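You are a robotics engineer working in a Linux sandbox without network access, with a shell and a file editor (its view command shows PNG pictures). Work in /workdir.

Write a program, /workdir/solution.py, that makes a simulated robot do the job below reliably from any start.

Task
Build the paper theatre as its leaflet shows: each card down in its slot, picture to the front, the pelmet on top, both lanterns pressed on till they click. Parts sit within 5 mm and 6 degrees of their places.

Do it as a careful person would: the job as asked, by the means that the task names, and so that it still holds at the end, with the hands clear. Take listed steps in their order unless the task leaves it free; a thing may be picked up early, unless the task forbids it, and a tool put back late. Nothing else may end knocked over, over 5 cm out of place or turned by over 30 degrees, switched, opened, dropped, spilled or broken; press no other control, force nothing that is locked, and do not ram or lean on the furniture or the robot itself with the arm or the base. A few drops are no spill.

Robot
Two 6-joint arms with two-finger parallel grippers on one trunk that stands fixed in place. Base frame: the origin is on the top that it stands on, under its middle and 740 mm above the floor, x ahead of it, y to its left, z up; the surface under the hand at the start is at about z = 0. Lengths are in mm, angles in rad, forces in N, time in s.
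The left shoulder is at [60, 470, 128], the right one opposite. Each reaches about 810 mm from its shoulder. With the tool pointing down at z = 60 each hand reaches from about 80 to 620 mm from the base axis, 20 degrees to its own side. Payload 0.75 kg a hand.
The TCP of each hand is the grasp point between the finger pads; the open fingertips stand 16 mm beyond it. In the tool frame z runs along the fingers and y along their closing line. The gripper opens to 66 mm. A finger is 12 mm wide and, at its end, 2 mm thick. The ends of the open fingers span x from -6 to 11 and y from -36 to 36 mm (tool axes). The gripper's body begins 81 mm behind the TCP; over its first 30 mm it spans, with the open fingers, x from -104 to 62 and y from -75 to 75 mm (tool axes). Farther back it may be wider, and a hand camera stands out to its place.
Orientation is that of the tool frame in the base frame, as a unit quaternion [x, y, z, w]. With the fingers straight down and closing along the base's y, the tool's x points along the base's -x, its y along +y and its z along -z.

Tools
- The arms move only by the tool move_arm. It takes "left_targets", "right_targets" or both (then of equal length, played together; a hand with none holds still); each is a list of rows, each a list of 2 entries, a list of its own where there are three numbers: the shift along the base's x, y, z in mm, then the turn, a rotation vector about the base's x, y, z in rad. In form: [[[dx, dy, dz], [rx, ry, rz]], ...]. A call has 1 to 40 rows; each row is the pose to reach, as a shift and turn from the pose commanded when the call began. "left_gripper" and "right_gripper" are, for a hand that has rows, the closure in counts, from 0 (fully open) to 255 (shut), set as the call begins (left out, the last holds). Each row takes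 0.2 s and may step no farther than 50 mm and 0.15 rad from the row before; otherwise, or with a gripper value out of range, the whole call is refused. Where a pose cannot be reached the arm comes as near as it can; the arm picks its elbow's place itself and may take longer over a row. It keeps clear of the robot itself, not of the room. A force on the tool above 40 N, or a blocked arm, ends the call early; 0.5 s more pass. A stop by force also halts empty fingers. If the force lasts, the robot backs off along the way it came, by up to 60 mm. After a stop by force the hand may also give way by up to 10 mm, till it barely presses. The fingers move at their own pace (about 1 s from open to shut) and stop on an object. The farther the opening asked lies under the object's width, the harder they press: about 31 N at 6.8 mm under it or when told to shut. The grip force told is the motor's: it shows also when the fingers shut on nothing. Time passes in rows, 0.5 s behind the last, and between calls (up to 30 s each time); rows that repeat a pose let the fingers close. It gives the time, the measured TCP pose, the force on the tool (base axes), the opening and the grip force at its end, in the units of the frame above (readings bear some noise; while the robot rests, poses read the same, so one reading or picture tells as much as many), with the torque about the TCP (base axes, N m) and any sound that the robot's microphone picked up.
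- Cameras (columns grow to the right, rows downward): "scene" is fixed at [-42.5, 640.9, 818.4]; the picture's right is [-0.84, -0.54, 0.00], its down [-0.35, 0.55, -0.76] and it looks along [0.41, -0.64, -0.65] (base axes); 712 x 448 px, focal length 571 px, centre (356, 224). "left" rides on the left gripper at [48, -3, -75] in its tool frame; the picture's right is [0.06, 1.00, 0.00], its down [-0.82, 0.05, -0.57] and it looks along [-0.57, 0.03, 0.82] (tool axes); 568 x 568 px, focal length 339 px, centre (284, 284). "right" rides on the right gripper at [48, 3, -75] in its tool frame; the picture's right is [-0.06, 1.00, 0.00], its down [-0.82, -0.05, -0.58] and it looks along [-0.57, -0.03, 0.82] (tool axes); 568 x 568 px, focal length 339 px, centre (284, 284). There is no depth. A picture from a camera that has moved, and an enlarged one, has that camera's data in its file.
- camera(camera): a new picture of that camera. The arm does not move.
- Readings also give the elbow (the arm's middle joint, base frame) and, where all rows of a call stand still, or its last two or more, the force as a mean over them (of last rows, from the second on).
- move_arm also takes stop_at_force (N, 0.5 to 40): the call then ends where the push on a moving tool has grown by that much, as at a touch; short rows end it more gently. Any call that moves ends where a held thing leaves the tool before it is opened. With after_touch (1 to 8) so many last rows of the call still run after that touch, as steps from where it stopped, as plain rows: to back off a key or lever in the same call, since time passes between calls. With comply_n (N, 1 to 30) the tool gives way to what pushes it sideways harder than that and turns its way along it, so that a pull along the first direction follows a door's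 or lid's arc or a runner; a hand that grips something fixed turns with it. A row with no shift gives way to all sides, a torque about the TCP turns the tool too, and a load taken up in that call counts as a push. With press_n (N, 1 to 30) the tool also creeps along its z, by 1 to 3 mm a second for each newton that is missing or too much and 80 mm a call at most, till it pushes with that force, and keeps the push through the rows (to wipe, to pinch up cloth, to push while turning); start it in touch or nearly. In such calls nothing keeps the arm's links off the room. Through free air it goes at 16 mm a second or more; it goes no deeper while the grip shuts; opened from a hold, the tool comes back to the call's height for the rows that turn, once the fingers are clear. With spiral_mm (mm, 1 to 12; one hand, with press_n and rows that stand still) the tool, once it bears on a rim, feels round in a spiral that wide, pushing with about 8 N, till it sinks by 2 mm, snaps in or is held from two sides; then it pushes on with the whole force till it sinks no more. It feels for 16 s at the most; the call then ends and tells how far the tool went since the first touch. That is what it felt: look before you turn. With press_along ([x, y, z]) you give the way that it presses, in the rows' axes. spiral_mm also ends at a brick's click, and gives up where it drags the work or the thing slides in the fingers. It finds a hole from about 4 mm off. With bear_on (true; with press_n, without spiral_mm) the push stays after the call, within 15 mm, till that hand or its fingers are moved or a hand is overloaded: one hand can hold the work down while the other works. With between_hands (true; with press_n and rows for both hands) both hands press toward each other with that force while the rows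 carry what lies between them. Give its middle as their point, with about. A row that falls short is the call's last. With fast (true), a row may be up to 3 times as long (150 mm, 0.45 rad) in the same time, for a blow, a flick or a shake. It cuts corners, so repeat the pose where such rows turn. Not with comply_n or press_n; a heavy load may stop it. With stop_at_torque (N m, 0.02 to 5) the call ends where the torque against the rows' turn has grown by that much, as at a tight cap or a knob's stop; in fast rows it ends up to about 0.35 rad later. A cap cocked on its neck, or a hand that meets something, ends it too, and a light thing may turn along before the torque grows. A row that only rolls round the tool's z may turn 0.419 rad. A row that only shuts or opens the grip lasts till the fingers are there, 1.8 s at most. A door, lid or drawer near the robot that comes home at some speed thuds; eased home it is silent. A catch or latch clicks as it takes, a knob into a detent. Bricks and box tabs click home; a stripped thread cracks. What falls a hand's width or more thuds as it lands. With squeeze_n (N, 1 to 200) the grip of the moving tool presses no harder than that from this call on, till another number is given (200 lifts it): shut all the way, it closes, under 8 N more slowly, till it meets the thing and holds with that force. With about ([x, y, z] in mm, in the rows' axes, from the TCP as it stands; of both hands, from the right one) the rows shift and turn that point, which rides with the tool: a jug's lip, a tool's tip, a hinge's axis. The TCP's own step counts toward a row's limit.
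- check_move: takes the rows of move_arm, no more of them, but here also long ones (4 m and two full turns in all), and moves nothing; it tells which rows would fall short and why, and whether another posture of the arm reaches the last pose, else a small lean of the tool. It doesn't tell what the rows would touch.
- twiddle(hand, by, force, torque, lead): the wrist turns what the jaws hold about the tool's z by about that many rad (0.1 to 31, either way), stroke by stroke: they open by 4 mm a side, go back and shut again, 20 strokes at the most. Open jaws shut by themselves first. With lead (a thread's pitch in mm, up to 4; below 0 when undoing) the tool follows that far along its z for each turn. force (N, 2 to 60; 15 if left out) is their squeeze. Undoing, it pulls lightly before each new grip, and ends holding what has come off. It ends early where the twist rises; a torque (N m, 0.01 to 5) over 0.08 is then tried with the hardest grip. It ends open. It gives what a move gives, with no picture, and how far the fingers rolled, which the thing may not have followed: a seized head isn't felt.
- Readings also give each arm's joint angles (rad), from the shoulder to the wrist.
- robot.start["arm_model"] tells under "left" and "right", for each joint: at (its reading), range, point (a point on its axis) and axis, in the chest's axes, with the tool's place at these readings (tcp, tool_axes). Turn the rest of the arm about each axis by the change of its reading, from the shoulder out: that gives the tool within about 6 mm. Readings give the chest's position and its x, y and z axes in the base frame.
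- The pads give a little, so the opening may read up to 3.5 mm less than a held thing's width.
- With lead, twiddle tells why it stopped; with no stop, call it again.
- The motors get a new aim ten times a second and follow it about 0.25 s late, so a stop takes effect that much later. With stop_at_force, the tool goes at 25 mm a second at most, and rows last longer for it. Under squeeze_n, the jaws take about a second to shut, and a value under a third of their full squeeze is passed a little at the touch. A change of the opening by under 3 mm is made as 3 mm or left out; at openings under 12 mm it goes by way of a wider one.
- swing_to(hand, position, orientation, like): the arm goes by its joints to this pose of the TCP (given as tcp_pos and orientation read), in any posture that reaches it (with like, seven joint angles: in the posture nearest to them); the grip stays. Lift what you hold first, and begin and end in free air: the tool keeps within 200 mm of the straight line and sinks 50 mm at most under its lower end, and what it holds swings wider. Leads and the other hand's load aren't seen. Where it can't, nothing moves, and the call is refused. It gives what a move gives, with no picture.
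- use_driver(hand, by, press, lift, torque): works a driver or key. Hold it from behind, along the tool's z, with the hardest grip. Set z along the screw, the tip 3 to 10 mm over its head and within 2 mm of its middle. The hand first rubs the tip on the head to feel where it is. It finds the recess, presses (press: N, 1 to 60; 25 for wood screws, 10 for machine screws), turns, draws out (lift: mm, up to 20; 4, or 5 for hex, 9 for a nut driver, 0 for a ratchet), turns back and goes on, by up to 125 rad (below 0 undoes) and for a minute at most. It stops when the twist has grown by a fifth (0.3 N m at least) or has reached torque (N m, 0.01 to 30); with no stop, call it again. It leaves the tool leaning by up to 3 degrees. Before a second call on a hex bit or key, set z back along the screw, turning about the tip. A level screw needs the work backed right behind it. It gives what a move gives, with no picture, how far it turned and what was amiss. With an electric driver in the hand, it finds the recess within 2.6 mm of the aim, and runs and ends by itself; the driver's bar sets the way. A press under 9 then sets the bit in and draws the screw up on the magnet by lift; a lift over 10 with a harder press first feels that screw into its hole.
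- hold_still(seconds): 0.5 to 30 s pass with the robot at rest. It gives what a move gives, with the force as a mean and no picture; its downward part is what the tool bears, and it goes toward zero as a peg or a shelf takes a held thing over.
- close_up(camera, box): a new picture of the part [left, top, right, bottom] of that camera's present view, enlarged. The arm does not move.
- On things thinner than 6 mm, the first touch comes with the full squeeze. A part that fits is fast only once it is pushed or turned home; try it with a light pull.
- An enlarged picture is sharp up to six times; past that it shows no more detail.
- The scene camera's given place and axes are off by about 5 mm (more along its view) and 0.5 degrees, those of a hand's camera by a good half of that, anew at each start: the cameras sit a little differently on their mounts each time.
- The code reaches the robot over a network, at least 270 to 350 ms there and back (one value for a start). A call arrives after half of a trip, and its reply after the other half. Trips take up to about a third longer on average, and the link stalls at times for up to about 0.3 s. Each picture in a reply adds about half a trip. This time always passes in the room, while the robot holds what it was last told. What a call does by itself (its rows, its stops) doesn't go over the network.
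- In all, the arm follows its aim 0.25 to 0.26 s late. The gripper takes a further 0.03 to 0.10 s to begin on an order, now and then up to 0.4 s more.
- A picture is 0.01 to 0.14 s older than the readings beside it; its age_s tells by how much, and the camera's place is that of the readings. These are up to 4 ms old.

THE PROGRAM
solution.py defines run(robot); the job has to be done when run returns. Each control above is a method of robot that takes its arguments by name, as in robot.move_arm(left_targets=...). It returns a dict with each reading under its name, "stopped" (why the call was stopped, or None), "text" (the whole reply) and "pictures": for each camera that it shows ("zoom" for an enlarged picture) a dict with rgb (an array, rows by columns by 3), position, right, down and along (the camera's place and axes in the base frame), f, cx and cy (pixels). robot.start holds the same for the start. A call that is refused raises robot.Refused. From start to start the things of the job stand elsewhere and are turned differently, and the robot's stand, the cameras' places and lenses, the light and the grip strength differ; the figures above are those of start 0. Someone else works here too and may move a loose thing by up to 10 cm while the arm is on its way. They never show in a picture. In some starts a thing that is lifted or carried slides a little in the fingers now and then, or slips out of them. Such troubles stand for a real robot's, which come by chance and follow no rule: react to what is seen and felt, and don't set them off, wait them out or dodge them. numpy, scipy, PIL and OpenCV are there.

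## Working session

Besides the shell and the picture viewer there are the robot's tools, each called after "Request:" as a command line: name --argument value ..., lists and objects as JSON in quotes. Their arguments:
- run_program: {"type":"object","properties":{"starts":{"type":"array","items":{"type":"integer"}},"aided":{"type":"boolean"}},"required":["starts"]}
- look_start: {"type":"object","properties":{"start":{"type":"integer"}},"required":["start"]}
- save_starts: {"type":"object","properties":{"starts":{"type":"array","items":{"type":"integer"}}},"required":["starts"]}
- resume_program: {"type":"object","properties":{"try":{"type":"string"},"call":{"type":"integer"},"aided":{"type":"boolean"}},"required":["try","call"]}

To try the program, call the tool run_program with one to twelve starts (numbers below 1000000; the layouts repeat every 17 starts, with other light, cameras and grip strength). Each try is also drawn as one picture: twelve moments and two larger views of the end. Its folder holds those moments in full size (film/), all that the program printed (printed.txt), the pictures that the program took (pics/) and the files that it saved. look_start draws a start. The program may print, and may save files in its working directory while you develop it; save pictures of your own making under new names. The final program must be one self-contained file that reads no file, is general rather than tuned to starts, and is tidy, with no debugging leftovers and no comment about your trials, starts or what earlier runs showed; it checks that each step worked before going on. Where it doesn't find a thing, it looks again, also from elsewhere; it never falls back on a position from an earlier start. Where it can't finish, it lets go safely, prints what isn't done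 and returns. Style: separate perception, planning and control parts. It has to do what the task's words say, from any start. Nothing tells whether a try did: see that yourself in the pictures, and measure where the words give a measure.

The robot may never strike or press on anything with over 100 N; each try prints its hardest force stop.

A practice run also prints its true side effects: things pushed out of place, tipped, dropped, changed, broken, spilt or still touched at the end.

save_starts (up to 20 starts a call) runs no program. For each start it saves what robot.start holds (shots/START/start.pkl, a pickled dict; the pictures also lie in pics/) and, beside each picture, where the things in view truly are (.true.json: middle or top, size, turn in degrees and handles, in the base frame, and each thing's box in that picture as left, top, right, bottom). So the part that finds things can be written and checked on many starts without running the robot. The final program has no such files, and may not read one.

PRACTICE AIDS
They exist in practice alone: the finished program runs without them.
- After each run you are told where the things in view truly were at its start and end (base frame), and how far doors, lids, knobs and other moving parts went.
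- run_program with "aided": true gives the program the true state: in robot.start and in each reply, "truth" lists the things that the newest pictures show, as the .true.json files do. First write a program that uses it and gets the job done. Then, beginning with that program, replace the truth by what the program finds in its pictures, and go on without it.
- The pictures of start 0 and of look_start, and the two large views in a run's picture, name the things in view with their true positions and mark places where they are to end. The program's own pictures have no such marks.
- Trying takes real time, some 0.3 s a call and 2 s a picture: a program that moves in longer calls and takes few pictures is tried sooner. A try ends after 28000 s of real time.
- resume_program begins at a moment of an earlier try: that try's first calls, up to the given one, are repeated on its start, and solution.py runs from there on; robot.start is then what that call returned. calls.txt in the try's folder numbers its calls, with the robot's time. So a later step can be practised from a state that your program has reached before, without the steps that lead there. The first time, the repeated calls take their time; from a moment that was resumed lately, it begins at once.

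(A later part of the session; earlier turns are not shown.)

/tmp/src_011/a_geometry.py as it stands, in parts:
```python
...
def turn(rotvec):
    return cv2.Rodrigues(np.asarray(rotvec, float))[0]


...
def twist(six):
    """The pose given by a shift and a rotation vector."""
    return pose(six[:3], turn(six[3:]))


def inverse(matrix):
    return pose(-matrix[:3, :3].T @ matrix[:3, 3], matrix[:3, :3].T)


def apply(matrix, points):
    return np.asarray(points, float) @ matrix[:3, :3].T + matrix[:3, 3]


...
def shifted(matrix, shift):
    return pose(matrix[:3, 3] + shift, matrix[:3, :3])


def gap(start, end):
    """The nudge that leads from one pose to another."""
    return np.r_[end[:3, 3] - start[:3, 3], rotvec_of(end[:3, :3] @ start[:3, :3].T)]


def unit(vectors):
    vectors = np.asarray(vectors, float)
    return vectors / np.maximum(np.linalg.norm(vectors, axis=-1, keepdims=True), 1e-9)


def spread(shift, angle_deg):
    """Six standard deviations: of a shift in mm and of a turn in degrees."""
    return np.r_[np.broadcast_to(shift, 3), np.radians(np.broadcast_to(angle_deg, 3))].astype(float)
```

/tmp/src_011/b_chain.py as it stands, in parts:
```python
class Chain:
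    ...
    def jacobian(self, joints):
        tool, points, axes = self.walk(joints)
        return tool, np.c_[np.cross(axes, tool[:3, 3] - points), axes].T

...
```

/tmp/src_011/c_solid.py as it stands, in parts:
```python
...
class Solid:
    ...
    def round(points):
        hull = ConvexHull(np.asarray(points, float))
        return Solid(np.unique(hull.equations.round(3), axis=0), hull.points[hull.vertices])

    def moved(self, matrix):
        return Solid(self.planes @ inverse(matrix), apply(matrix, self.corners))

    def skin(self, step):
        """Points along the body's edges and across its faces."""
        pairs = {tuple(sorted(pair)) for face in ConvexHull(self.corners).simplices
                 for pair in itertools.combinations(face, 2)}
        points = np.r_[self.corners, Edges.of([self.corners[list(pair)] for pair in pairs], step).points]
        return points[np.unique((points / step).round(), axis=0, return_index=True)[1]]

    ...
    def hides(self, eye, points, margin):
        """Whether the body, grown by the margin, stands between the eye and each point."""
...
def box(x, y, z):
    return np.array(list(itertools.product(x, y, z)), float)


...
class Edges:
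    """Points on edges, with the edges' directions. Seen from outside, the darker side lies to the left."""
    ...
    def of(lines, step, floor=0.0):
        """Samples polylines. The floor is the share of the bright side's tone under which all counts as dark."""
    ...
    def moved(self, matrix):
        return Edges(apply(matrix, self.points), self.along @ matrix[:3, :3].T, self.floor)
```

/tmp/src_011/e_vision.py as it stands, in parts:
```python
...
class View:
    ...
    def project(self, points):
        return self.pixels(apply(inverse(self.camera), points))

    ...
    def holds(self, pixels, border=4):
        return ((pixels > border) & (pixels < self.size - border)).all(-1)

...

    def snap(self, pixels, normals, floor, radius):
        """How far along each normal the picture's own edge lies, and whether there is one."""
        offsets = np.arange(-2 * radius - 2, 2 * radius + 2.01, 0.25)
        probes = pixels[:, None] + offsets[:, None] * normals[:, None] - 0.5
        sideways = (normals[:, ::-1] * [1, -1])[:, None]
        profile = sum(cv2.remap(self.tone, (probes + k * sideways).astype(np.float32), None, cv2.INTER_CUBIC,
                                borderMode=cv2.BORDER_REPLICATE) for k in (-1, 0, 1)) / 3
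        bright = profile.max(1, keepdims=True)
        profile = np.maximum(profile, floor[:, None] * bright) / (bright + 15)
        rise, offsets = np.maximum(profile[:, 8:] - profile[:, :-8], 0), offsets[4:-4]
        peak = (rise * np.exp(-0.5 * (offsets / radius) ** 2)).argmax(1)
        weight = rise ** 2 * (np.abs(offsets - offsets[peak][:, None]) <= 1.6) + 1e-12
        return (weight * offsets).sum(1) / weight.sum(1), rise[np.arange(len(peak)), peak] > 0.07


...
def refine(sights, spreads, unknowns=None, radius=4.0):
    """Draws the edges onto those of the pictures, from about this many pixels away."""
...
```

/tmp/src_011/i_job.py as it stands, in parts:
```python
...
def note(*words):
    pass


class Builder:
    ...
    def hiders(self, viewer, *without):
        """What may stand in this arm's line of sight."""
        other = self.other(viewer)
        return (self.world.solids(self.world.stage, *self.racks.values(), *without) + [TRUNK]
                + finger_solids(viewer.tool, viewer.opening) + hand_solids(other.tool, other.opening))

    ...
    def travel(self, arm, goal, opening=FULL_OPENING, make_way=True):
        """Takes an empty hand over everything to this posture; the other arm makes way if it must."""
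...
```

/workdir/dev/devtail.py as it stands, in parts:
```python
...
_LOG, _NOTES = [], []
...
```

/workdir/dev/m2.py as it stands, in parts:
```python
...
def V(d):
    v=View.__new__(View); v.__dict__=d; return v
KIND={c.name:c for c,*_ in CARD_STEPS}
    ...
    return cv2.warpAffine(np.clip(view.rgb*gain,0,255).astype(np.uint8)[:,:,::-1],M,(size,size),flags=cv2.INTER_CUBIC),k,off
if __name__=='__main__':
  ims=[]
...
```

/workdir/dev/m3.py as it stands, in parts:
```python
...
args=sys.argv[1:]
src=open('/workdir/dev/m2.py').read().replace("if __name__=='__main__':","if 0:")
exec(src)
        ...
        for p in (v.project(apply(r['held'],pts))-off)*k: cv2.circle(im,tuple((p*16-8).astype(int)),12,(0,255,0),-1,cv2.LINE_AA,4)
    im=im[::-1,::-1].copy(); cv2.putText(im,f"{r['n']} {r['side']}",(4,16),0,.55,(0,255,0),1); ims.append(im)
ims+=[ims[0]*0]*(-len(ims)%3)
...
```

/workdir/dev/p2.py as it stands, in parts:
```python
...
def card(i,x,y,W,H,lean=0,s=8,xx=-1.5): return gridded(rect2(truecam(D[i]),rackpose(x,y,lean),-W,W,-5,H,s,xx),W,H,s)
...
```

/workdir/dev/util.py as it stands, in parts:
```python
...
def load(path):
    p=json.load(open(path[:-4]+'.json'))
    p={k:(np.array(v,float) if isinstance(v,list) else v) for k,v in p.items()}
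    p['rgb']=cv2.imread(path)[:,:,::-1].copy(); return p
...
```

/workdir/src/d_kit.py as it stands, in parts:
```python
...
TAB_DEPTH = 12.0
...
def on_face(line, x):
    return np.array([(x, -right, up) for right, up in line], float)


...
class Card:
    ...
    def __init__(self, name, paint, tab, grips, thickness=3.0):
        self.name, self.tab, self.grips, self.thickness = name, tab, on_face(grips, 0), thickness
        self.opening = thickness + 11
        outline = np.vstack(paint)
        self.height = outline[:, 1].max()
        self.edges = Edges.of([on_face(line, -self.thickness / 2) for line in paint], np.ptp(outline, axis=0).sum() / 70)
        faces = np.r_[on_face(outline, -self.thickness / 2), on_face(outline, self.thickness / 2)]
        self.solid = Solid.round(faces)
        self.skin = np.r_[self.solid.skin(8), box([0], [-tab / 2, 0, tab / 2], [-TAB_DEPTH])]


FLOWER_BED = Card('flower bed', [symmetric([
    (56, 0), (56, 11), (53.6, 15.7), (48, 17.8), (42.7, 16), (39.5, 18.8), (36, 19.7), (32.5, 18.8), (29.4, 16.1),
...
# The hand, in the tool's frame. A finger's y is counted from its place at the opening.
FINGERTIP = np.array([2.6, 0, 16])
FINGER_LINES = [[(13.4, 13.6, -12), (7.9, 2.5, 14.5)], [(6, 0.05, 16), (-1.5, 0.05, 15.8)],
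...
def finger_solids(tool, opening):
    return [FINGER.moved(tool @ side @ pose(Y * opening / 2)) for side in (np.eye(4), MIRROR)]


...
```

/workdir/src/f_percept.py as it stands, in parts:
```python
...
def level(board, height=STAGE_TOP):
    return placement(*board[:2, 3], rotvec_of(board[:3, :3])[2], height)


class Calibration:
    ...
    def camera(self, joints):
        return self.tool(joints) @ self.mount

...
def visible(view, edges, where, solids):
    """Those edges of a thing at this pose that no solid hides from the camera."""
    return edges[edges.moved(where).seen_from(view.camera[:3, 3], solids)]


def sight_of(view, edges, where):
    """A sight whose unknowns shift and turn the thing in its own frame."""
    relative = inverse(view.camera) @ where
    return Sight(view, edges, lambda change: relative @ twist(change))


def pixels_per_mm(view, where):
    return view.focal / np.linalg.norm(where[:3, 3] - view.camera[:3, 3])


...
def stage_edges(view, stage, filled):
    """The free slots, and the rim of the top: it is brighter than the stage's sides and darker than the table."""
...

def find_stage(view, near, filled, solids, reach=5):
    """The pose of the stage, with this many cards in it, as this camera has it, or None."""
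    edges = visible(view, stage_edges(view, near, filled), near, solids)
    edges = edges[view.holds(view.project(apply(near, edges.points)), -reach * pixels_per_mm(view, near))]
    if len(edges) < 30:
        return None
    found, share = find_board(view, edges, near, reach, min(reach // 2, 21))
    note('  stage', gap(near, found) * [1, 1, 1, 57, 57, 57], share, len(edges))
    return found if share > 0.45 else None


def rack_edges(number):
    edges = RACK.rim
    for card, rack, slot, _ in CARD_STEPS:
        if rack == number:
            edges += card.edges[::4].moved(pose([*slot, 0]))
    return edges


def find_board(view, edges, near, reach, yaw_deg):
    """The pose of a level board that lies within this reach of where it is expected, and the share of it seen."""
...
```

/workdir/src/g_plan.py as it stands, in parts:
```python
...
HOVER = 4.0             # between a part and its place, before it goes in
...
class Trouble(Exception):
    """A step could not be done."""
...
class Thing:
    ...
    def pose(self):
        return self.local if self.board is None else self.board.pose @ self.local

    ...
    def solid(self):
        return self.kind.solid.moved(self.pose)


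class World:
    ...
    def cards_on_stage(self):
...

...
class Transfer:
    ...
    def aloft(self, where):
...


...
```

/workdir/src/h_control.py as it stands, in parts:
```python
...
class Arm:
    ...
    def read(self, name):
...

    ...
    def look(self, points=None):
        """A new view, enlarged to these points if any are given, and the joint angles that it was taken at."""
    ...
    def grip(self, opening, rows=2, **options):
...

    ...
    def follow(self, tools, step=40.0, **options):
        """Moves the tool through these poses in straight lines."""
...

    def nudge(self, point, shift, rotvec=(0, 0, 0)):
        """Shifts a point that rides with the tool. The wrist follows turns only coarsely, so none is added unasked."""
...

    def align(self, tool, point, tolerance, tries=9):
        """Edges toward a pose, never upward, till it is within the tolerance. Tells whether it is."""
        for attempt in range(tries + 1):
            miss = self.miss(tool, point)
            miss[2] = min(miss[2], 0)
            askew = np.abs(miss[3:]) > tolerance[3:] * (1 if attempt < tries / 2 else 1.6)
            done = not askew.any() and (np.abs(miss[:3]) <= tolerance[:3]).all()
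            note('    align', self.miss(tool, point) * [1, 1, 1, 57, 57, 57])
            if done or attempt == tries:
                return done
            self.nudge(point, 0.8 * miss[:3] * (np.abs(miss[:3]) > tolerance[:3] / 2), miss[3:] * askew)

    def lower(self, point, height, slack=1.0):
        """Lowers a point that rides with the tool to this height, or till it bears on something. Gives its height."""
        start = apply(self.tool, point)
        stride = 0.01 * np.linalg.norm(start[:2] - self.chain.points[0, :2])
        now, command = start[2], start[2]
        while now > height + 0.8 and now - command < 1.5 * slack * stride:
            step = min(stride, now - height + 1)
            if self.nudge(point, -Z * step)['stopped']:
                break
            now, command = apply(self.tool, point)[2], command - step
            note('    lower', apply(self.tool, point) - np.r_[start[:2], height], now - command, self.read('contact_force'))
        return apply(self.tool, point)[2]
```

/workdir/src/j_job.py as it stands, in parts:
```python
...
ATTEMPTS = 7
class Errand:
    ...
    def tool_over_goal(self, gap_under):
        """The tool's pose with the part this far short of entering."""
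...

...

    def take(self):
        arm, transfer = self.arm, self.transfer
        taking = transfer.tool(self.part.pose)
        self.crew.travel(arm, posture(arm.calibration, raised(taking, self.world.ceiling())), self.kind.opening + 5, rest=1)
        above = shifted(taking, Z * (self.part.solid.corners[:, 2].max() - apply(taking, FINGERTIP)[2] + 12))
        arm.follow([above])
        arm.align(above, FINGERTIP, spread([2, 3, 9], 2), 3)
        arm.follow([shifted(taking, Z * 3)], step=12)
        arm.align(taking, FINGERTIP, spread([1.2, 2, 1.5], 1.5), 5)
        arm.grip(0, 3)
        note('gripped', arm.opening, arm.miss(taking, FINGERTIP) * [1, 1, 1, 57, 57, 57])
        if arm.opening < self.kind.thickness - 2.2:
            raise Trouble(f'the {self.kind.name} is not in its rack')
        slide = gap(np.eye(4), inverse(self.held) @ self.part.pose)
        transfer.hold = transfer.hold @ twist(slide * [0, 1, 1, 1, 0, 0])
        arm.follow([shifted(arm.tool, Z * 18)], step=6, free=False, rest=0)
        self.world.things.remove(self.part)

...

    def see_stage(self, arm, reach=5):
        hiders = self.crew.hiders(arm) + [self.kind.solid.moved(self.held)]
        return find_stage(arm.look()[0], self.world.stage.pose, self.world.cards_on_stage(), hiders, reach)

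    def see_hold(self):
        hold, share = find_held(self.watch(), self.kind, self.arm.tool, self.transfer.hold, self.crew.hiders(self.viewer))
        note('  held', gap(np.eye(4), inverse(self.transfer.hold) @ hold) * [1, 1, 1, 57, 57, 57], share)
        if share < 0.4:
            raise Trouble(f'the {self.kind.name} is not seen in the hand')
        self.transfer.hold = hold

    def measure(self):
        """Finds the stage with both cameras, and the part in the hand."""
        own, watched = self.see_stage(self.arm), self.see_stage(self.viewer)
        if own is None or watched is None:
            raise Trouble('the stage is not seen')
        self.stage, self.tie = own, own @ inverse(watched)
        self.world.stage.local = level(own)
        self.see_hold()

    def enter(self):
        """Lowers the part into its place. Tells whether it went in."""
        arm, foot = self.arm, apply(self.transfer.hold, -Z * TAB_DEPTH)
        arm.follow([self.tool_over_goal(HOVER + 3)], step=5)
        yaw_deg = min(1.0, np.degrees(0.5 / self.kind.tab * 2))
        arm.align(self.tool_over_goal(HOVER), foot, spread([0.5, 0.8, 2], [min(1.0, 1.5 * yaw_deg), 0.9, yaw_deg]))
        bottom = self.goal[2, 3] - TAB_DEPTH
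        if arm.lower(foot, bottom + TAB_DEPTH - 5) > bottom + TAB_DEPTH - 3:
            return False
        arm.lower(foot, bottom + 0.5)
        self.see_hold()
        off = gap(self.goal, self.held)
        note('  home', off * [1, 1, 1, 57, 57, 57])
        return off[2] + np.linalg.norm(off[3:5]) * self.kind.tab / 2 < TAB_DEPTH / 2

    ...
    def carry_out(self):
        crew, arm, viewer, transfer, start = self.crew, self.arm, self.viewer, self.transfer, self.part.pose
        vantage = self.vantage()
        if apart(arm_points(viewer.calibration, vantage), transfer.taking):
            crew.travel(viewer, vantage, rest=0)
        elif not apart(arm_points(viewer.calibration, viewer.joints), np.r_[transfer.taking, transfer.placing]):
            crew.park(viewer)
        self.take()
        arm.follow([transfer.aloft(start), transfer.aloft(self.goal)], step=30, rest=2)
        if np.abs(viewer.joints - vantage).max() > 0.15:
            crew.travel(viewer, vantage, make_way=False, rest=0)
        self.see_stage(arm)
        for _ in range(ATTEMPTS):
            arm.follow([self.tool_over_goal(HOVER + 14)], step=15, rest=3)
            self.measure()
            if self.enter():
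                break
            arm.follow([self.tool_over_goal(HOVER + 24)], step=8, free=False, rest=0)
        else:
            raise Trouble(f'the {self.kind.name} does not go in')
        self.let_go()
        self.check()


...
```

View /workdir/view/a.png

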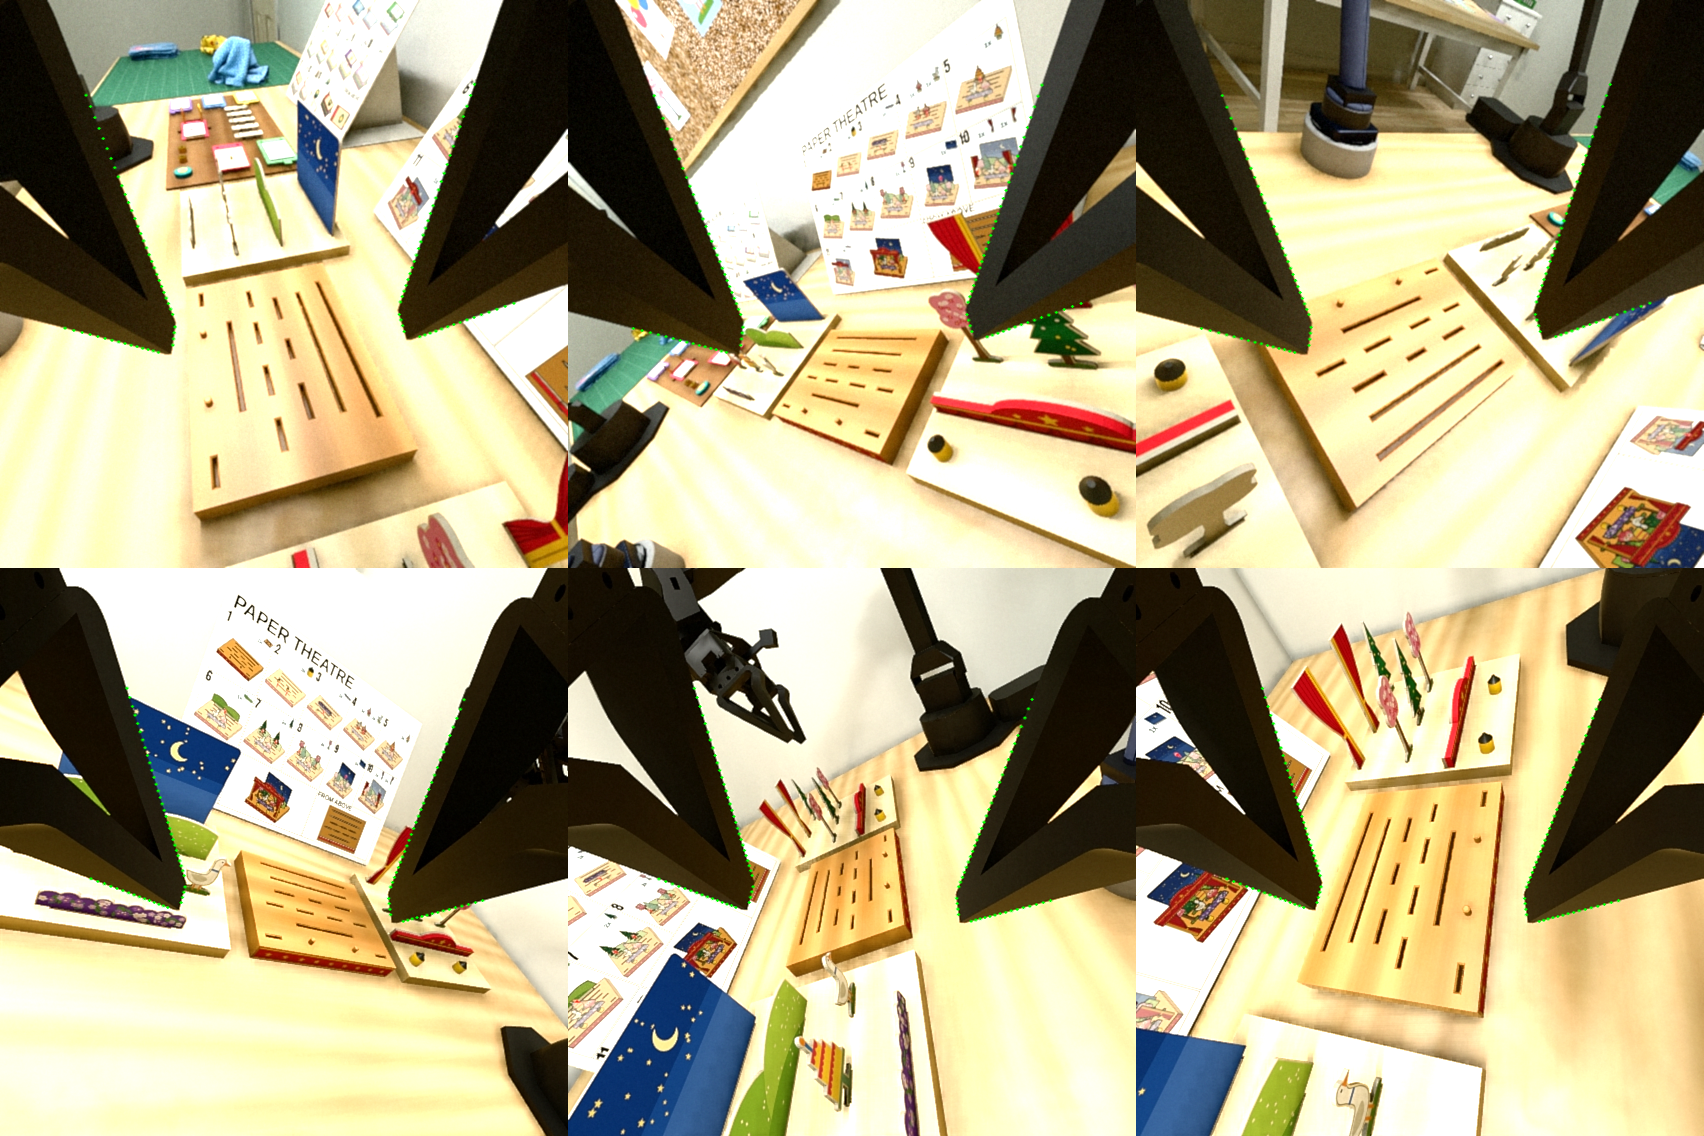

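```bash
cd /workdir && python3 - <<'EOF'
import re
p='src/d_kit.py'; s=open(p).read()
s=s.replace("""        self.skin = np.r_[self.solid.skin(8), box([0], [-tab / 2, 0, tab / 2], [-TAB_DEPTH])]
""","""        self.skin = np.r_[self.solid.skin(8), box([0], [-tab / 2, 0, tab / 2], [-TAB_DEPTH])]
        tab_line = [(-tab / 2, 0), (-tab / 2, -TAB_DEPTH), (tab / 2, -TAB_DEPTH), (tab / 2, 0)]
        self.border = Edges.of([on_face(line, 0) for line in (paint[0], tab_line)], 0.5).points
""")
open(p,'w').write(s)
p='src/e_vision.py'; s=open(p).read()
s=s.replace("""    def snap(self, pixels""","""    def contrast(self, pixels, normal, offsets):
        \"\"\"How sharply the colour changes, in whatever way, at these offsets along a normal from each pixel.\"\"\"
        colour = np.log(cv2.GaussianBlur(self.rgb, (0, 0), 0.6) + 12)
        sideways = normal[::-1] * [1, -1]
        probes = pixels[:, None] + offsets[:, None] * normal - 0.5
        change = sum(sign * cv2.remap(colour, (probes + 0.7 * sign * normal + k * sideways).astype(np.float32), None,
                                      cv2.INTER_CUBIC, borderMode=cv2.BORDER_REPLICATE)
                     for k in (-1.5, 0, 1.5) for sign in (1, -1)) / 3
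        strength = np.linalg.norm(change, axis=2) + 2 * change.std(axis=2)
        return strength / (strength.max(1, keepdims=True) + 0.1)

    def snap(self, pixels""")
open(p,'w').write(s)
p='src/f_percept.py'; s=open(p).read()
s+='''

def edge_on_lines(card, eye):
    """The points of a card that make its lines in a view from nearly within its plane."""
    rays = (card.border - eye)[:, 1:]
    middle = unit(rays.mean(0))
    sectors = np.round(np.arctan2(rays @ (middle[::-1] * [1, -1]), rays @ middle) / 0.008)
    order = np.lexsort((np.linalg.norm(rays, axis=1), sectors))
    first = np.flatnonzero(np.diff(sectors[order], prepend=-np.inf))
    near, far = card.border[order[first]], card.border[order[np.r_[first[1:], 0] - 1]]
    face = X * card.thickness / 2 * np.sign(eye[0])
    return np.r_[near + face, near - face, (far + face)[:len(far) * (abs(eye[0]) > card.thickness / 2)]]


def find_plane(view, card, tool, hold, solids):
    """The card's pose in the tool's frame, with its plane as the hand's own camera sees it, edge on."""
    pinch, where = apply(inverse(hold), FINGERTIP), tool @ hold
    points = edge_on_lines(card, apply(inverse(where), view.camera[:3, 3]))
    pixels = view.project(apply(where, points))
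    seen = view.holds(pixels, 12) & ~np.any([solid.hides(view.camera[:3, 3], apply(where, points), 0.3) for solid in solids], axis=0)
    points, pixels = points[seen], pixels[seen]
    across = view.project(apply(where, points + X)) - pixels
    normal, offsets = unit(across.mean(0)), np.arange(-16, 16.01, 0.125)
    contrast = view.contrast(pixels, normal, offsets)
    levers = np.c_[np.ones(len(points)), points[:, 2] - pinch[2], pinch[1] - points[:, 1]] * (across @ normal)[:, None]
    spreads, best = np.array([1.0, 0.02, 0.015]), np.zeros(3)
    for width in (2.5, 0.4):
        trials = best + box(*[np.linspace(-width, width, 21)] * 3) * spreads
        columns = np.clip(np.round((trials @ levers.T - offsets[0]) * 8).astype(int), 0, len(offsets) - 1)
        scores = contrast[np.arange(len(points)), columns].mean(1)
        chosen = np.argmax(scores - 0.004 * ((trials / spreads) ** 2).sum(1))
        best = trials[chosen]
    note('  plane', best * [1, 57.3, 57.3], scores[chosen], len(points))
    return hold @ pose(pinch + X * best[0], turn([0, best[1], best[2]])) @ pose(-pinch), scores[chosen]
'''
open(p,'w').write(s)
EOF
cat > dev/m5.py <<'EOF'
import sys
args=sys.argv[1:]
src=open('/workdir/dev/m2.py').read().replace("if __name__=='__main__':","if 0:")
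exec(src)
ims=[]
for r in R:
    c=KIND[r['name']]; v=V(r['own']); hold=inverse(r['tool'])@r['held']
    h,s=find_plane(v,c,r['tool'],hold,finger_solids(r['tool'],3))
    w=r['tool']@h
    print(r['n'],r['side'],r['name'],_NOTES[-1],'foot',apply(inverse(r['held'])@w,[[0,c.tab/2,-12],[0,-c.tab/2,-12]])[:,0])
    if str(r['n']) in args:
        pts=apply(w,edge_on_lines(c,apply(inverse(w),v.camera[:3,3])))
        px=v.project(pts); ok=v.holds(px); half=max(np.ptp(px[ok,1])/2+8,60)
        mid=(px[ok].min(0)+px[ok].max(0))/2; off=mid-half; k=900/(2*half)
        M=np.array([[k,0,(-off[0]+.5)*k-.5],[0,k,(-off[1]+.5)*k-.5]])
        im=cv2.warpAffine(np.clip(v.rgb*1.7,0,255).astype(np.uint8)[:,:,::-1],M,(900,900),flags=cv2.INTER_CUBIC)
        for p in ((px-off)*k)[::2]: cv2.circle(im,tuple((p*16-8).astype(int)),12,(0,255,0),-1,cv2.LINE_AA,4)
        im=im[::-1,::-1][:,360:540].copy(); cv2.putText(im,f"{r['n']} {r['side']}",(4,16),0,.55,(0,255,0),1); ims.append(im)
cv2.imwrite('view/a.png',np.hstack(ims))
EOF
time python3 dev/m5.py 55 86 171 205 246 305 385 501 544
```

```text
55 left flower bed [0]   plane [-0.75 -0.29  0.32] 0.55 204 foot [-0.77 -0.27]
86 right goose [0]   plane [ 0.79 -0.05 -0.71] 0.60 158 foot [1.06 0.76]
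101 right goose [0]   plane [ 1.08  0.24 -0.64] 0.55 158 foot [1.13 0.86]
117 right goose [0]   plane [ 1.04  0.   -0.54] 0.57 157 foot [1.22 1.  ]
130 right goose [0]   plane [ 0.92  0.06 -0.95] 0.52 157 foot [1.18 0.78]
147 right goose [0]   plane [ 1.08  0.05 -0.67] 0.56 158 foot [1.27 0.99]
171 left owl [0]   plane [-0.96 -0.24  0.71] 0.66 213 foot [-0.91 -0.59]
180 left owl [0]   plane [-1.08 -0.18  0.79] 0.62 214 foot [-1.1  -0.74]
205 left cake [0]   plane [-0.92 -0.24  0.5 ] 0.65 224 foot [-0.78 -0.61]
217 left cake [0]   plane [-0.96 -0.15  0.71] 0.70 224 foot [-0.93 -0.68]
246 left hills [0]   plane [-0.67  0.38 -0.18] 0.51 288 foot [-0.92 -1.33]
258 left hills [0]   plane [-0.87  0.29 -0.03] 0.54 287 foot [-1.1  -1.16]
291 right fir tree [0]   plane [ 1.5  -0.38 -1.11] 0.49 176 foot [2.35 1.8 ]
305 right fir tree [0]   plane [ 1.13 -0.47 -1.11] 0.49 174 foot [2.11 1.57]
317 right fir tree [0]   plane [ 1.33 -0.29 -1.28] 0.48 181 foot [2.08 1.45]
331 right fir tree [0]   plane [ 1.29 -0.29 -1.01] 0.45 181 foot [1.97 1.48]
344 right fir tree [0]   plane [ 1.21 -0.24 -1.04] 0.47 186 foot [1.83 1.33]
375 right fir tree [0]   plane [-1.96 -0.57 -0.28] 0.50 169 foot [-1.08 -1.21]
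385 right fir tree [0]   plane [ 1.29  0.   -0.42] 0.46 178 foot [1.39 1.18]
396 right fir tree [0]   plane [ 0.79 -0.38 -0.89] 0.49 178 foot [1.54 1.1 ]
407 right fir tree [0]   plane [-1.96 -0.09 -0.34] 0.51 190 foot [-1.75 -1.92]
419 right fir tree [0]   plane [-2.21 -0.14 -0.34] 0.52 197 foot [-1.94 -2.11]
436 right fir tree [0]   plane [ 0.92  0.05 -1.16] 0.49 202 foot [1.11 0.55]
448 right fir tree [0]   plane [-2.17 -0.09 -0.31] 0.52 202 foot [-1.97 -2.12]
471 right blossom tree [0]   plane [ 1.   -0.19 -0.46] 0.49 169 foot [1.38 1.2 ]
501 right blossom tree [0]   plane [-1.83 -0.38  0.56] 0.48 152 foot [-1.33 -1.11]
516 right blossom tree [0]   plane [-2.29 -0.24  0.46] 0.50 152 foot [-1.98 -1.81]
544 left night sky [0]   plane [-1.04  0.    0.51] 0.63 287 foot [-1.33 -0.01]
562 left night sky [0]   plane [-0.91 -0.09  0.47] 0.63 288 foot [-1.    0.24]
real	0m2.724s
user	0m3.725s
sys	0m0.782s
```

View /workdir/view/a.png

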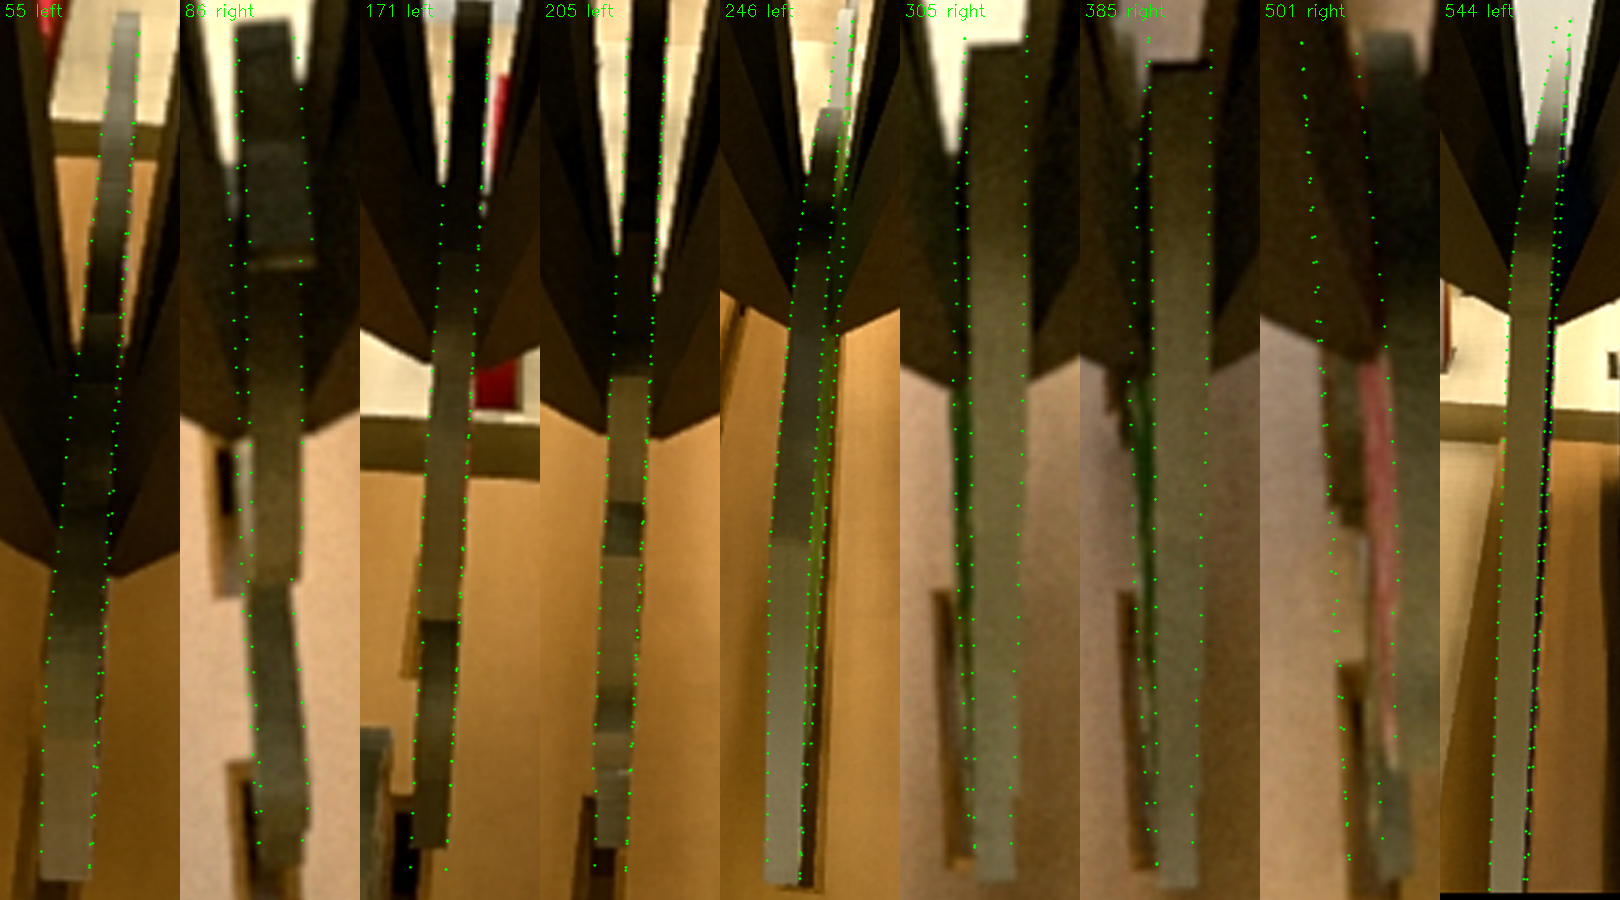

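```bash
cd /workdir
python3 - <<'EOF'
p='src/d_kit.py'; s=open(p).read()
s=s.replace("FINGERTIP = np.array([2.6, 0, 16])","FINGERTIP = np.array([2.6, -1.0, 16])")
open(p,'w').write(s)

p='src/f_percept.py'; s=open(p).read()
s=s.replace("spreads, best = np.array([1.0, 0.02, 0.015]), np.zeros(3)","spreads, best = np.array([0.6, 0.012, 0.012]), np.zeros(3)")
old=s[s.index("def find_stage("):s.index("def rack_edges(")]
new='''def stage_in_view(view, near, filled, solids, reach):
    edges = visible(view, stage_edges(view, near, filled), near, solids)
    return edges[view.holds(view.project(apply(near, edges.points)), -reach * pixels_per_mm(view, near))]


def find_stage(view, near, filled, solids, reach=5):
    """The pose of the stage, with this many cards in it, as this camera has it, or None."""
    edges = stage_in_view(view, near, filled, solids, reach)
    if len(edges) < 30:
        return None
    found, share = find_board(view, edges, near, reach, min(reach // 2, 21))
    note('  stage', gap(near, found) * [1, 1, 1, 57, 57, 57], share, len(edges))
    return found if share > 0.45 else None


def confirm_stage(view, near, filled, solids):
    """The same, where the other camera has just seen the stage and only the arms' errors are left to find."""
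    edges = stage_in_view(view, near, filled, solids, 0)
    if len(edges) < 10:
        return near
    fit = refine([sight_of(view, edges, near)], spread([1.0, 0.6, 0.5], 0.1), radius=5)
    note('  own', fit.unknowns * [1, 1, 1, 57, 57, 57], fit.shares[0], len(edges))
    return near @ twist(fit.unknowns)


'''
s=s.replace(old,new)
open(p,'w').write(s)

p='src/h_control.py'; s=open(p).read()
old=s[s.index("    def align("):s.index("    def lower(")]
new='''    def drop_for(self, shift):
        """How far the tool has to sink with a sideways shift, so that neither shoulder nor elbow turns back."""
        rates = np.linalg.inv(self.chain.jacobian(self.aim)[1])[1:3, :3]
        return max(0.0, (-rates @ shift / np.maximum(-rates[:, 2], 5e-4)).max())

    def glide(self, tool, point, tolerance):
        """Sinks to a pose, steering as it goes. Tells whether it arrives within the tolerance."""
        for _ in range(12):
            miss = self.miss(tool, point)
            note('    glide', miss * [1, 1, 1, 57, 57, 57])
            height, astray = -miss[2], np.abs(miss) > tolerance
            if height < tolerance[2] and not astray[:2].any():
                return (np.abs(miss[3:]) < 1.6 * tolerance[3:]).all()
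            if height < -0.5:
                break
            shift = 0.8 * miss[:3] * [1, 1, 0]
            needed = self.drop_for(shift)
            drop = min(max(needed, 0.4 * height), 0.5 * height + 0.7)
            self.nudge(point, shift * min(1.0, 2 * drop / (needed + 0.01)) - Z * drop, miss[3:] * astray[3:] * (height > 4))
        return False

'''
s=s.replace(old,new)
open(p,'w').write(s)

p='src/j_job.py'; s=open(p).read()
old=s[s.index("        arm.follow([above])"):s.index("        arm.grip(0, 3)")]
new='''        self.approach(above, FINGERTIP, spread([2.5, 4, 14], 2))
        self.approach(taking, FINGERTIP, spread([1.5, 2.5, 1.5], 1.5), 6)
'''
s=s.replace(old,new)
s=s.replace('''    def take(self):''','''    def approach(self, tool, point, tolerance, run_up=11.0):
        """Comes down to a pose, anew if it arrives beside it. Tells whether it got there."""
        for _ in range(3):
            self.arm.follow([shifted(tool, Z * run_up)], step=12)
            if self.arm.glide(tool, point, tolerance):
                return True
            self.arm.follow([shifted(tool, Z * (run_up + 9))], step=10, free=False, rest=0)
        return False

    def take(self):''')
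old=s[s.index("    def see_stage("):s.index("    def see_hold(")]
new='''    def hiders(self, viewer):
        return self.crew.hiders(viewer) + [self.kind.solid.moved(self.held)]

    def see_stage(self):
        self.watched = find_stage(self.viewer.look()[0], self.world.stage.pose, self.world.cards_on_stage(), self.hiders(self.viewer))
        if self.watched is None:
            raise Trouble('the stage is not seen')
        self.stage = self.world.stage.local = level(self.watched)
        self.tie = self.stage @ inverse(self.watched)

    def see_plane(self):
        arm = self.arm
        self.transfer.hold, _ = find_plane(arm.look()[0], self.kind, arm.tool, self.transfer.hold, finger_solids(arm.tool, arm.opening))

'''
s=s.replace(old,new)
old=s[s.index("        own, watched = self.see_stage"):s.index("        bottom = self.goal")]
new='''        self.stage = confirm_stage(self.arm.look()[0], self.stage, self.world.cards_on_stage(), self.hiders(self.arm))
        self.tie = self.stage @ inverse(self.watched)
        self.see_hold()

    def enter(self):
        """Lowers the part into its place. Tells whether it went in."""
        arm, foot = self.arm, apply(self.transfer.hold, -Z * TAB_DEPTH)
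        yaw_deg = min(1.0, np.degrees(0.5 / self.kind.tab * 2))
        self.approach(self.tool_over_goal(2), foot, spread([0.6, 0.9, 1.5], [min(1.0, 1.5 * yaw_deg), 0.9, yaw_deg]))
'''
s=s.replace(old,new)
old=s[s.index("        arm.follow([transfer.aloft(start)"):s.index("        else:\n            raise Trouble(f'the {self.kind.name} does not go in')")]
new='''        arm.follow([transfer.aloft(start), transfer.aloft(shifted(self.goal, -X * 12))], step=30, rest=2)
        if np.abs(viewer.joints - vantage).max() > 0.15:
            crew.travel(viewer, vantage, make_way=False, rest=0)
        for _ in range(ATTEMPTS):
            self.see_plane()
            self.see_stage()
            arm.follow([transfer.aloft(self.goal), self.tool_over_goal(HOVER + 16)], step=15, rest=3)
            self.measure()
            if self.enter():
                break
            arm.follow([shifted(arm.tool, Z * 15), transfer.aloft(self.goal), transfer.aloft(shifted(self.goal, -X * 12))], step=12, free=False, rest=3)
'''
s=s.replace(old,new)
open(p,'w').write(s)
EOF
python3 dev/build.py && sed -n 25,135p src/j_job.py && python3 - <<'EOF'
import json,glob
for s in range(17):
    f=glob.glob(f'/workdir/shots/{s}/pics/*scene*.true.json')
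    if not f: continue
    d=json.load(open(f[0])); d=d if isinstance(d,list) else d.get('things',d)
    print(s,[(t['name'][-7:],t.get('middle')) for t in d if 'stage' in t['name'] or 'lantern' in t['name']])
EOF
```

```text
1496 lines
    def held(self):
        return self.arm.tool @ self.transfer.hold

    def tool_over_goal(self, gap_under):
        """The tool's pose with the part this far short of entering."""
        return self.transfer.tool(shifted(self.goal, Z * (TAB_DEPTH + gap_under)))

    def vantage(self):
        hover = self.tool_over_goal(HOVER)
        hiders = self.world.solids(self.part, self.world.stage) + hand_solids(hover, self.kind.thickness)
        edges = self.kind.edges.moved(hover @ self.transfer.hold)
        for joints in vantages(self.world, self.viewer.calibration, edges, hiders, self.transfer.placing):
            return joints
        raise Trouble(f'the place of the {self.kind.name} cannot be watched')

    def approach(self, tool, point, tolerance, run_up=11.0):
        """Comes down to a pose, anew if it arrives beside it. Tells whether it got there."""
        for _ in range(3):
            self.arm.follow([shifted(tool, Z * run_up)], step=12)
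            if self.arm.glide(tool, point, tolerance):
                return True
            self.arm.follow([shifted(tool, Z * (run_up + 9))], step=10, free=False, rest=0)
        return False

    def take(self):
        arm, transfer = self.arm, self.transfer
        taking = transfer.tool(self.part.pose)
        self.crew.travel(arm, posture(arm.calibration, raised(taking, self.world.ceiling())), self.kind.opening + 5, rest=1)
        above = shifted(taking, Z * (self.part.solid.corners[:, 2].max() - apply(taking, FINGERTIP)[2] + 12))
        self.approach(above, FINGERTIP, spread([2.5, 4, 14], 2))
        self.approach(taking, FINGERTIP, spread([1.5, 2.5, 1.5], 1.5), 6)
        arm.grip(0, 3)
        note('gripped', arm.opening, arm.miss(taking, FINGERTIP) * [1, 1, 1, 57, 57, 57])
        if arm.opening < self.kind.thickness - 2.2:
            raise Trouble(f'the {self.kind.name} is not in its rack')
        slide = gap(np.eye(4), inverse(self.held) @ self.part.pose)
        transfer.hold = transfer.hold @ twist(slide * [0, 1, 1, 1, 0, 0])
        arm.follow([shifted(arm.tool, Z * 18)], step=6, free=False, rest=0)
        self.world.things.remove(self.part)

    def watch(self):
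        """An enlarged view of the part in the hand."""
        view = self.viewer.look(apply(self.held, self.kind.solid.corners) + 22 * unit(self.kind.solid.corners - self.kind.solid.corners.mean(0)))[0]
        view.camera = self.tie @ view.camera
        return view

    def hiders(self, viewer):
        return self.crew.hiders(viewer) + [self.kind.solid.moved(self.held)]

    def see_stage(self):
        self.watched = find_stage(self.viewer.look()[0], self.world.stage.pose, self.world.cards_on_stage(), self.hiders(self.viewer))
        if self.watched is None:
            raise Trouble('the stage is not seen')
        self.stage = self.world.stage.local = level(self.watched)
        self.tie = self.stage @ inverse(self.watched)

    def see_plane(self):
        arm = self.arm
        self.transfer.hold, _ = find_plane(arm.look()[0], self.kind, arm.tool, self.transfer.hold, finger_solids(arm.tool, arm.opening))

    def see_hold(self):
        hold, share = find_held(self.watch(), self.kind, self.arm.tool, self.transfer.hold, self.crew.hiders(self.viewer))
        note('  held', gap(np.eye(4), inverse(self.transfer.hold) @ hold) * [1, 1, 1, 57, 57, 57], share)
        if share < 0.4:
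            raise Trouble(f'the {self.kind.name} is not seen in the hand')
        self.transfer.hold = hold

    def measure(self):
        """Finds the stage with both cameras, and the part in the hand."""
        self.stage = confirm_stage(self.arm.look()[0], self.stage, self.world.cards_on_stage(), self.hiders(self.arm))
        self.tie = self.stage @ inverse(self.watched)
        self.see_hold()

    def enter(self):
        """Lowers the part into its place. Tells whether it went in."""
        arm, foot = self.arm, apply(self.transfer.hold, -Z * TAB_DEPTH)
        yaw_deg = min(1.0, np.degrees(0.5 / self.kind.tab * 2))
        self.approach(self.tool_over_goal(2), foot, spread([0.6, 0.9, 1.5], [min(1.0, 1.5 * yaw_deg), 0.9, yaw_deg]))
        bottom = self.goal[2, 3] - TAB_DEPTH
        if arm.lower(foot, bottom + TAB_DEPTH - 5) > bottom + TAB_DEPTH - 3:
            return False
        arm.lower(foot, bottom + 0.5)
        self.see_hold()
        off = gap(self.goal, self.held)
        note('  home', off * [1, 1, 1, 57, 57, 57])
        return off[2] + np.linalg.norm(off[3:5]) * self.kind.tab / 2 < TAB_DEPTH / 2

    def let_go(self):
        self.arm.grip(self.kind.opening)
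        self.part.board, self.part.local = self.world.stage, self.place
        self.world.things.append(self.part)
        self.crew.rise(self.arm)

    def check(self):
        view = self.viewer.look(apply(self.goal, self.kind.solid.corners) + 22 * unit(self.kind.solid.corners - self.kind.solid.corners.mean(0)))[0]
        view.camera = self.tie @ view.camera
        found, share = find_standing(view, self.kind, self.goal, self.crew.hiders(self.viewer, self.part))
        note('placed', self.kind.name, gap(self.goal, found) * [1, 1, 1, 57, 57, 57], share)

    def carry_out(self):
        crew, arm, viewer, transfer, start = self.crew, self.arm, self.viewer, self.transfer, self.part.pose
        vantage = self.vantage()
        if apart(arm_points(viewer.calibration, vantage), transfer.taking):
            crew.travel(viewer, vantage, rest=0)
        elif not apart(arm_points(viewer.calibration, viewer.joints), np.r_[transfer.taking, transfer.placing]):
            crew.park(viewer)
        self.take()
        arm.follow([transfer.aloft(start), transfer.aloft(shifted(self.goal, -X * 12))], step=30, rest=2)
        if np.abs(viewer.joints - vantage).max() > 0.15:
            crew.travel(viewer, vantage, make_way=False, rest=0)
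        for _ in range(ATTEMPTS):
0 [('lantern', None), ('lantern', None)]
1 [('lantern', None), ('lantern', None), ('e stage', None)]
2 [('lantern', None), ('lantern', None), ('e stage', None)]
3 [('lantern', None), ('lantern', None), ('e stage', None)]
4 [('lantern', None), ('lantern', None)]
5 [('lantern', None), ('lantern', None), ('e stage', None)]
6 [('lantern', None), ('lantern', None)]
7 [('lantern', None), ('lantern', None)]
8 [('lantern', None), ('lantern', None), ('e stage', None)]
9 [('lantern', None), ('lantern', None)]
10 [('lantern', None), ('lantern', None)]
11 [('lantern', None), ('lantern', None)]
12 [('lantern', None), ('lantern', None)]
13 [('lantern', None), ('lantern', None)]
14 [('lantern', None), ('lantern', None)]
15 [('lantern', None), ('lantern', None), ('e stage', None)]
16 [('e stage', None)]
```

```bash
cd /workdir; python3 - <<'EOF'
import json,glob
for s in range(17):
    out={}
    for f in glob.glob(f'/workdir/shots/{s}/pics/*.true.json'):
        d=json.load(open(f)); d=d if isinstance(d,list) else d.get('things',d)
        for t in d:
            if 'stage' in t['name'] or 'lantern' in t['name'] or 'pelmet' in t['name']:
                k=[v for kk,v in t.items() if 'mid' in kk or 'top' in kk][0]
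                out[(t['name'][-6:],tuple(int(x) for x in k))]=1
    print(s,sorted(out))
EOF
```

```text
0 [('antern', (16, 32)), ('antern', (16, 37)), ('pelmet', (4, 46))]
1 [(' stage', (0, 30)), ('antern', (16, 37)), ('pelmet', (4, 46))]
2 [(' stage', (0, 30)), ('antern', (16, 32)), ('antern', (16, 37)), ('pelmet', (4, 46))]
3 [(' stage', (0, 30)), ('antern', (16, 37)), ('pelmet', (4, 46))]
4 [('antern', (16, 32)), ('antern', (16, 37)), ('pelmet', (4, 46))]
5 [(' stage', (0, 30)), ('antern', (16, 37)), ('pelmet', (4, 46))]
6 [('antern', (16, 37)), ('pelmet', (4, 46))]
7 [('antern', (16, 37)), ('pelmet', (4, 46))]
8 [(' stage', (0, 30)), ('antern', (16, 37)), ('pelmet', (4, 46))]
9 [('antern', (16, 32)), ('antern', (16, 37)), ('pelmet', (4, 46))]
10 [('antern', (16, 32)), ('antern', (16, 37)), ('pelmet', (4, 46))]
11 [('antern', (16, 32)), ('antern', (16, 37)), ('pelmet', (4, 46))]
12 [('antern', (16, 37)), ('pelmet', (4, 46))]
13 [('antern', (16, 37)), ('pelmet', (4, 46))]
14 [('antern', (16, 32)), ('antern', (16, 37)), ('pelmet', (4, 46))]
15 [(' stage', (0, 30)), ('antern', (16, 32)), ('antern', (16, 37)), ('pelmet', (4, 46))]
16 [(' stage', (0, 30)), ('pelmet', (4, 46))]
```

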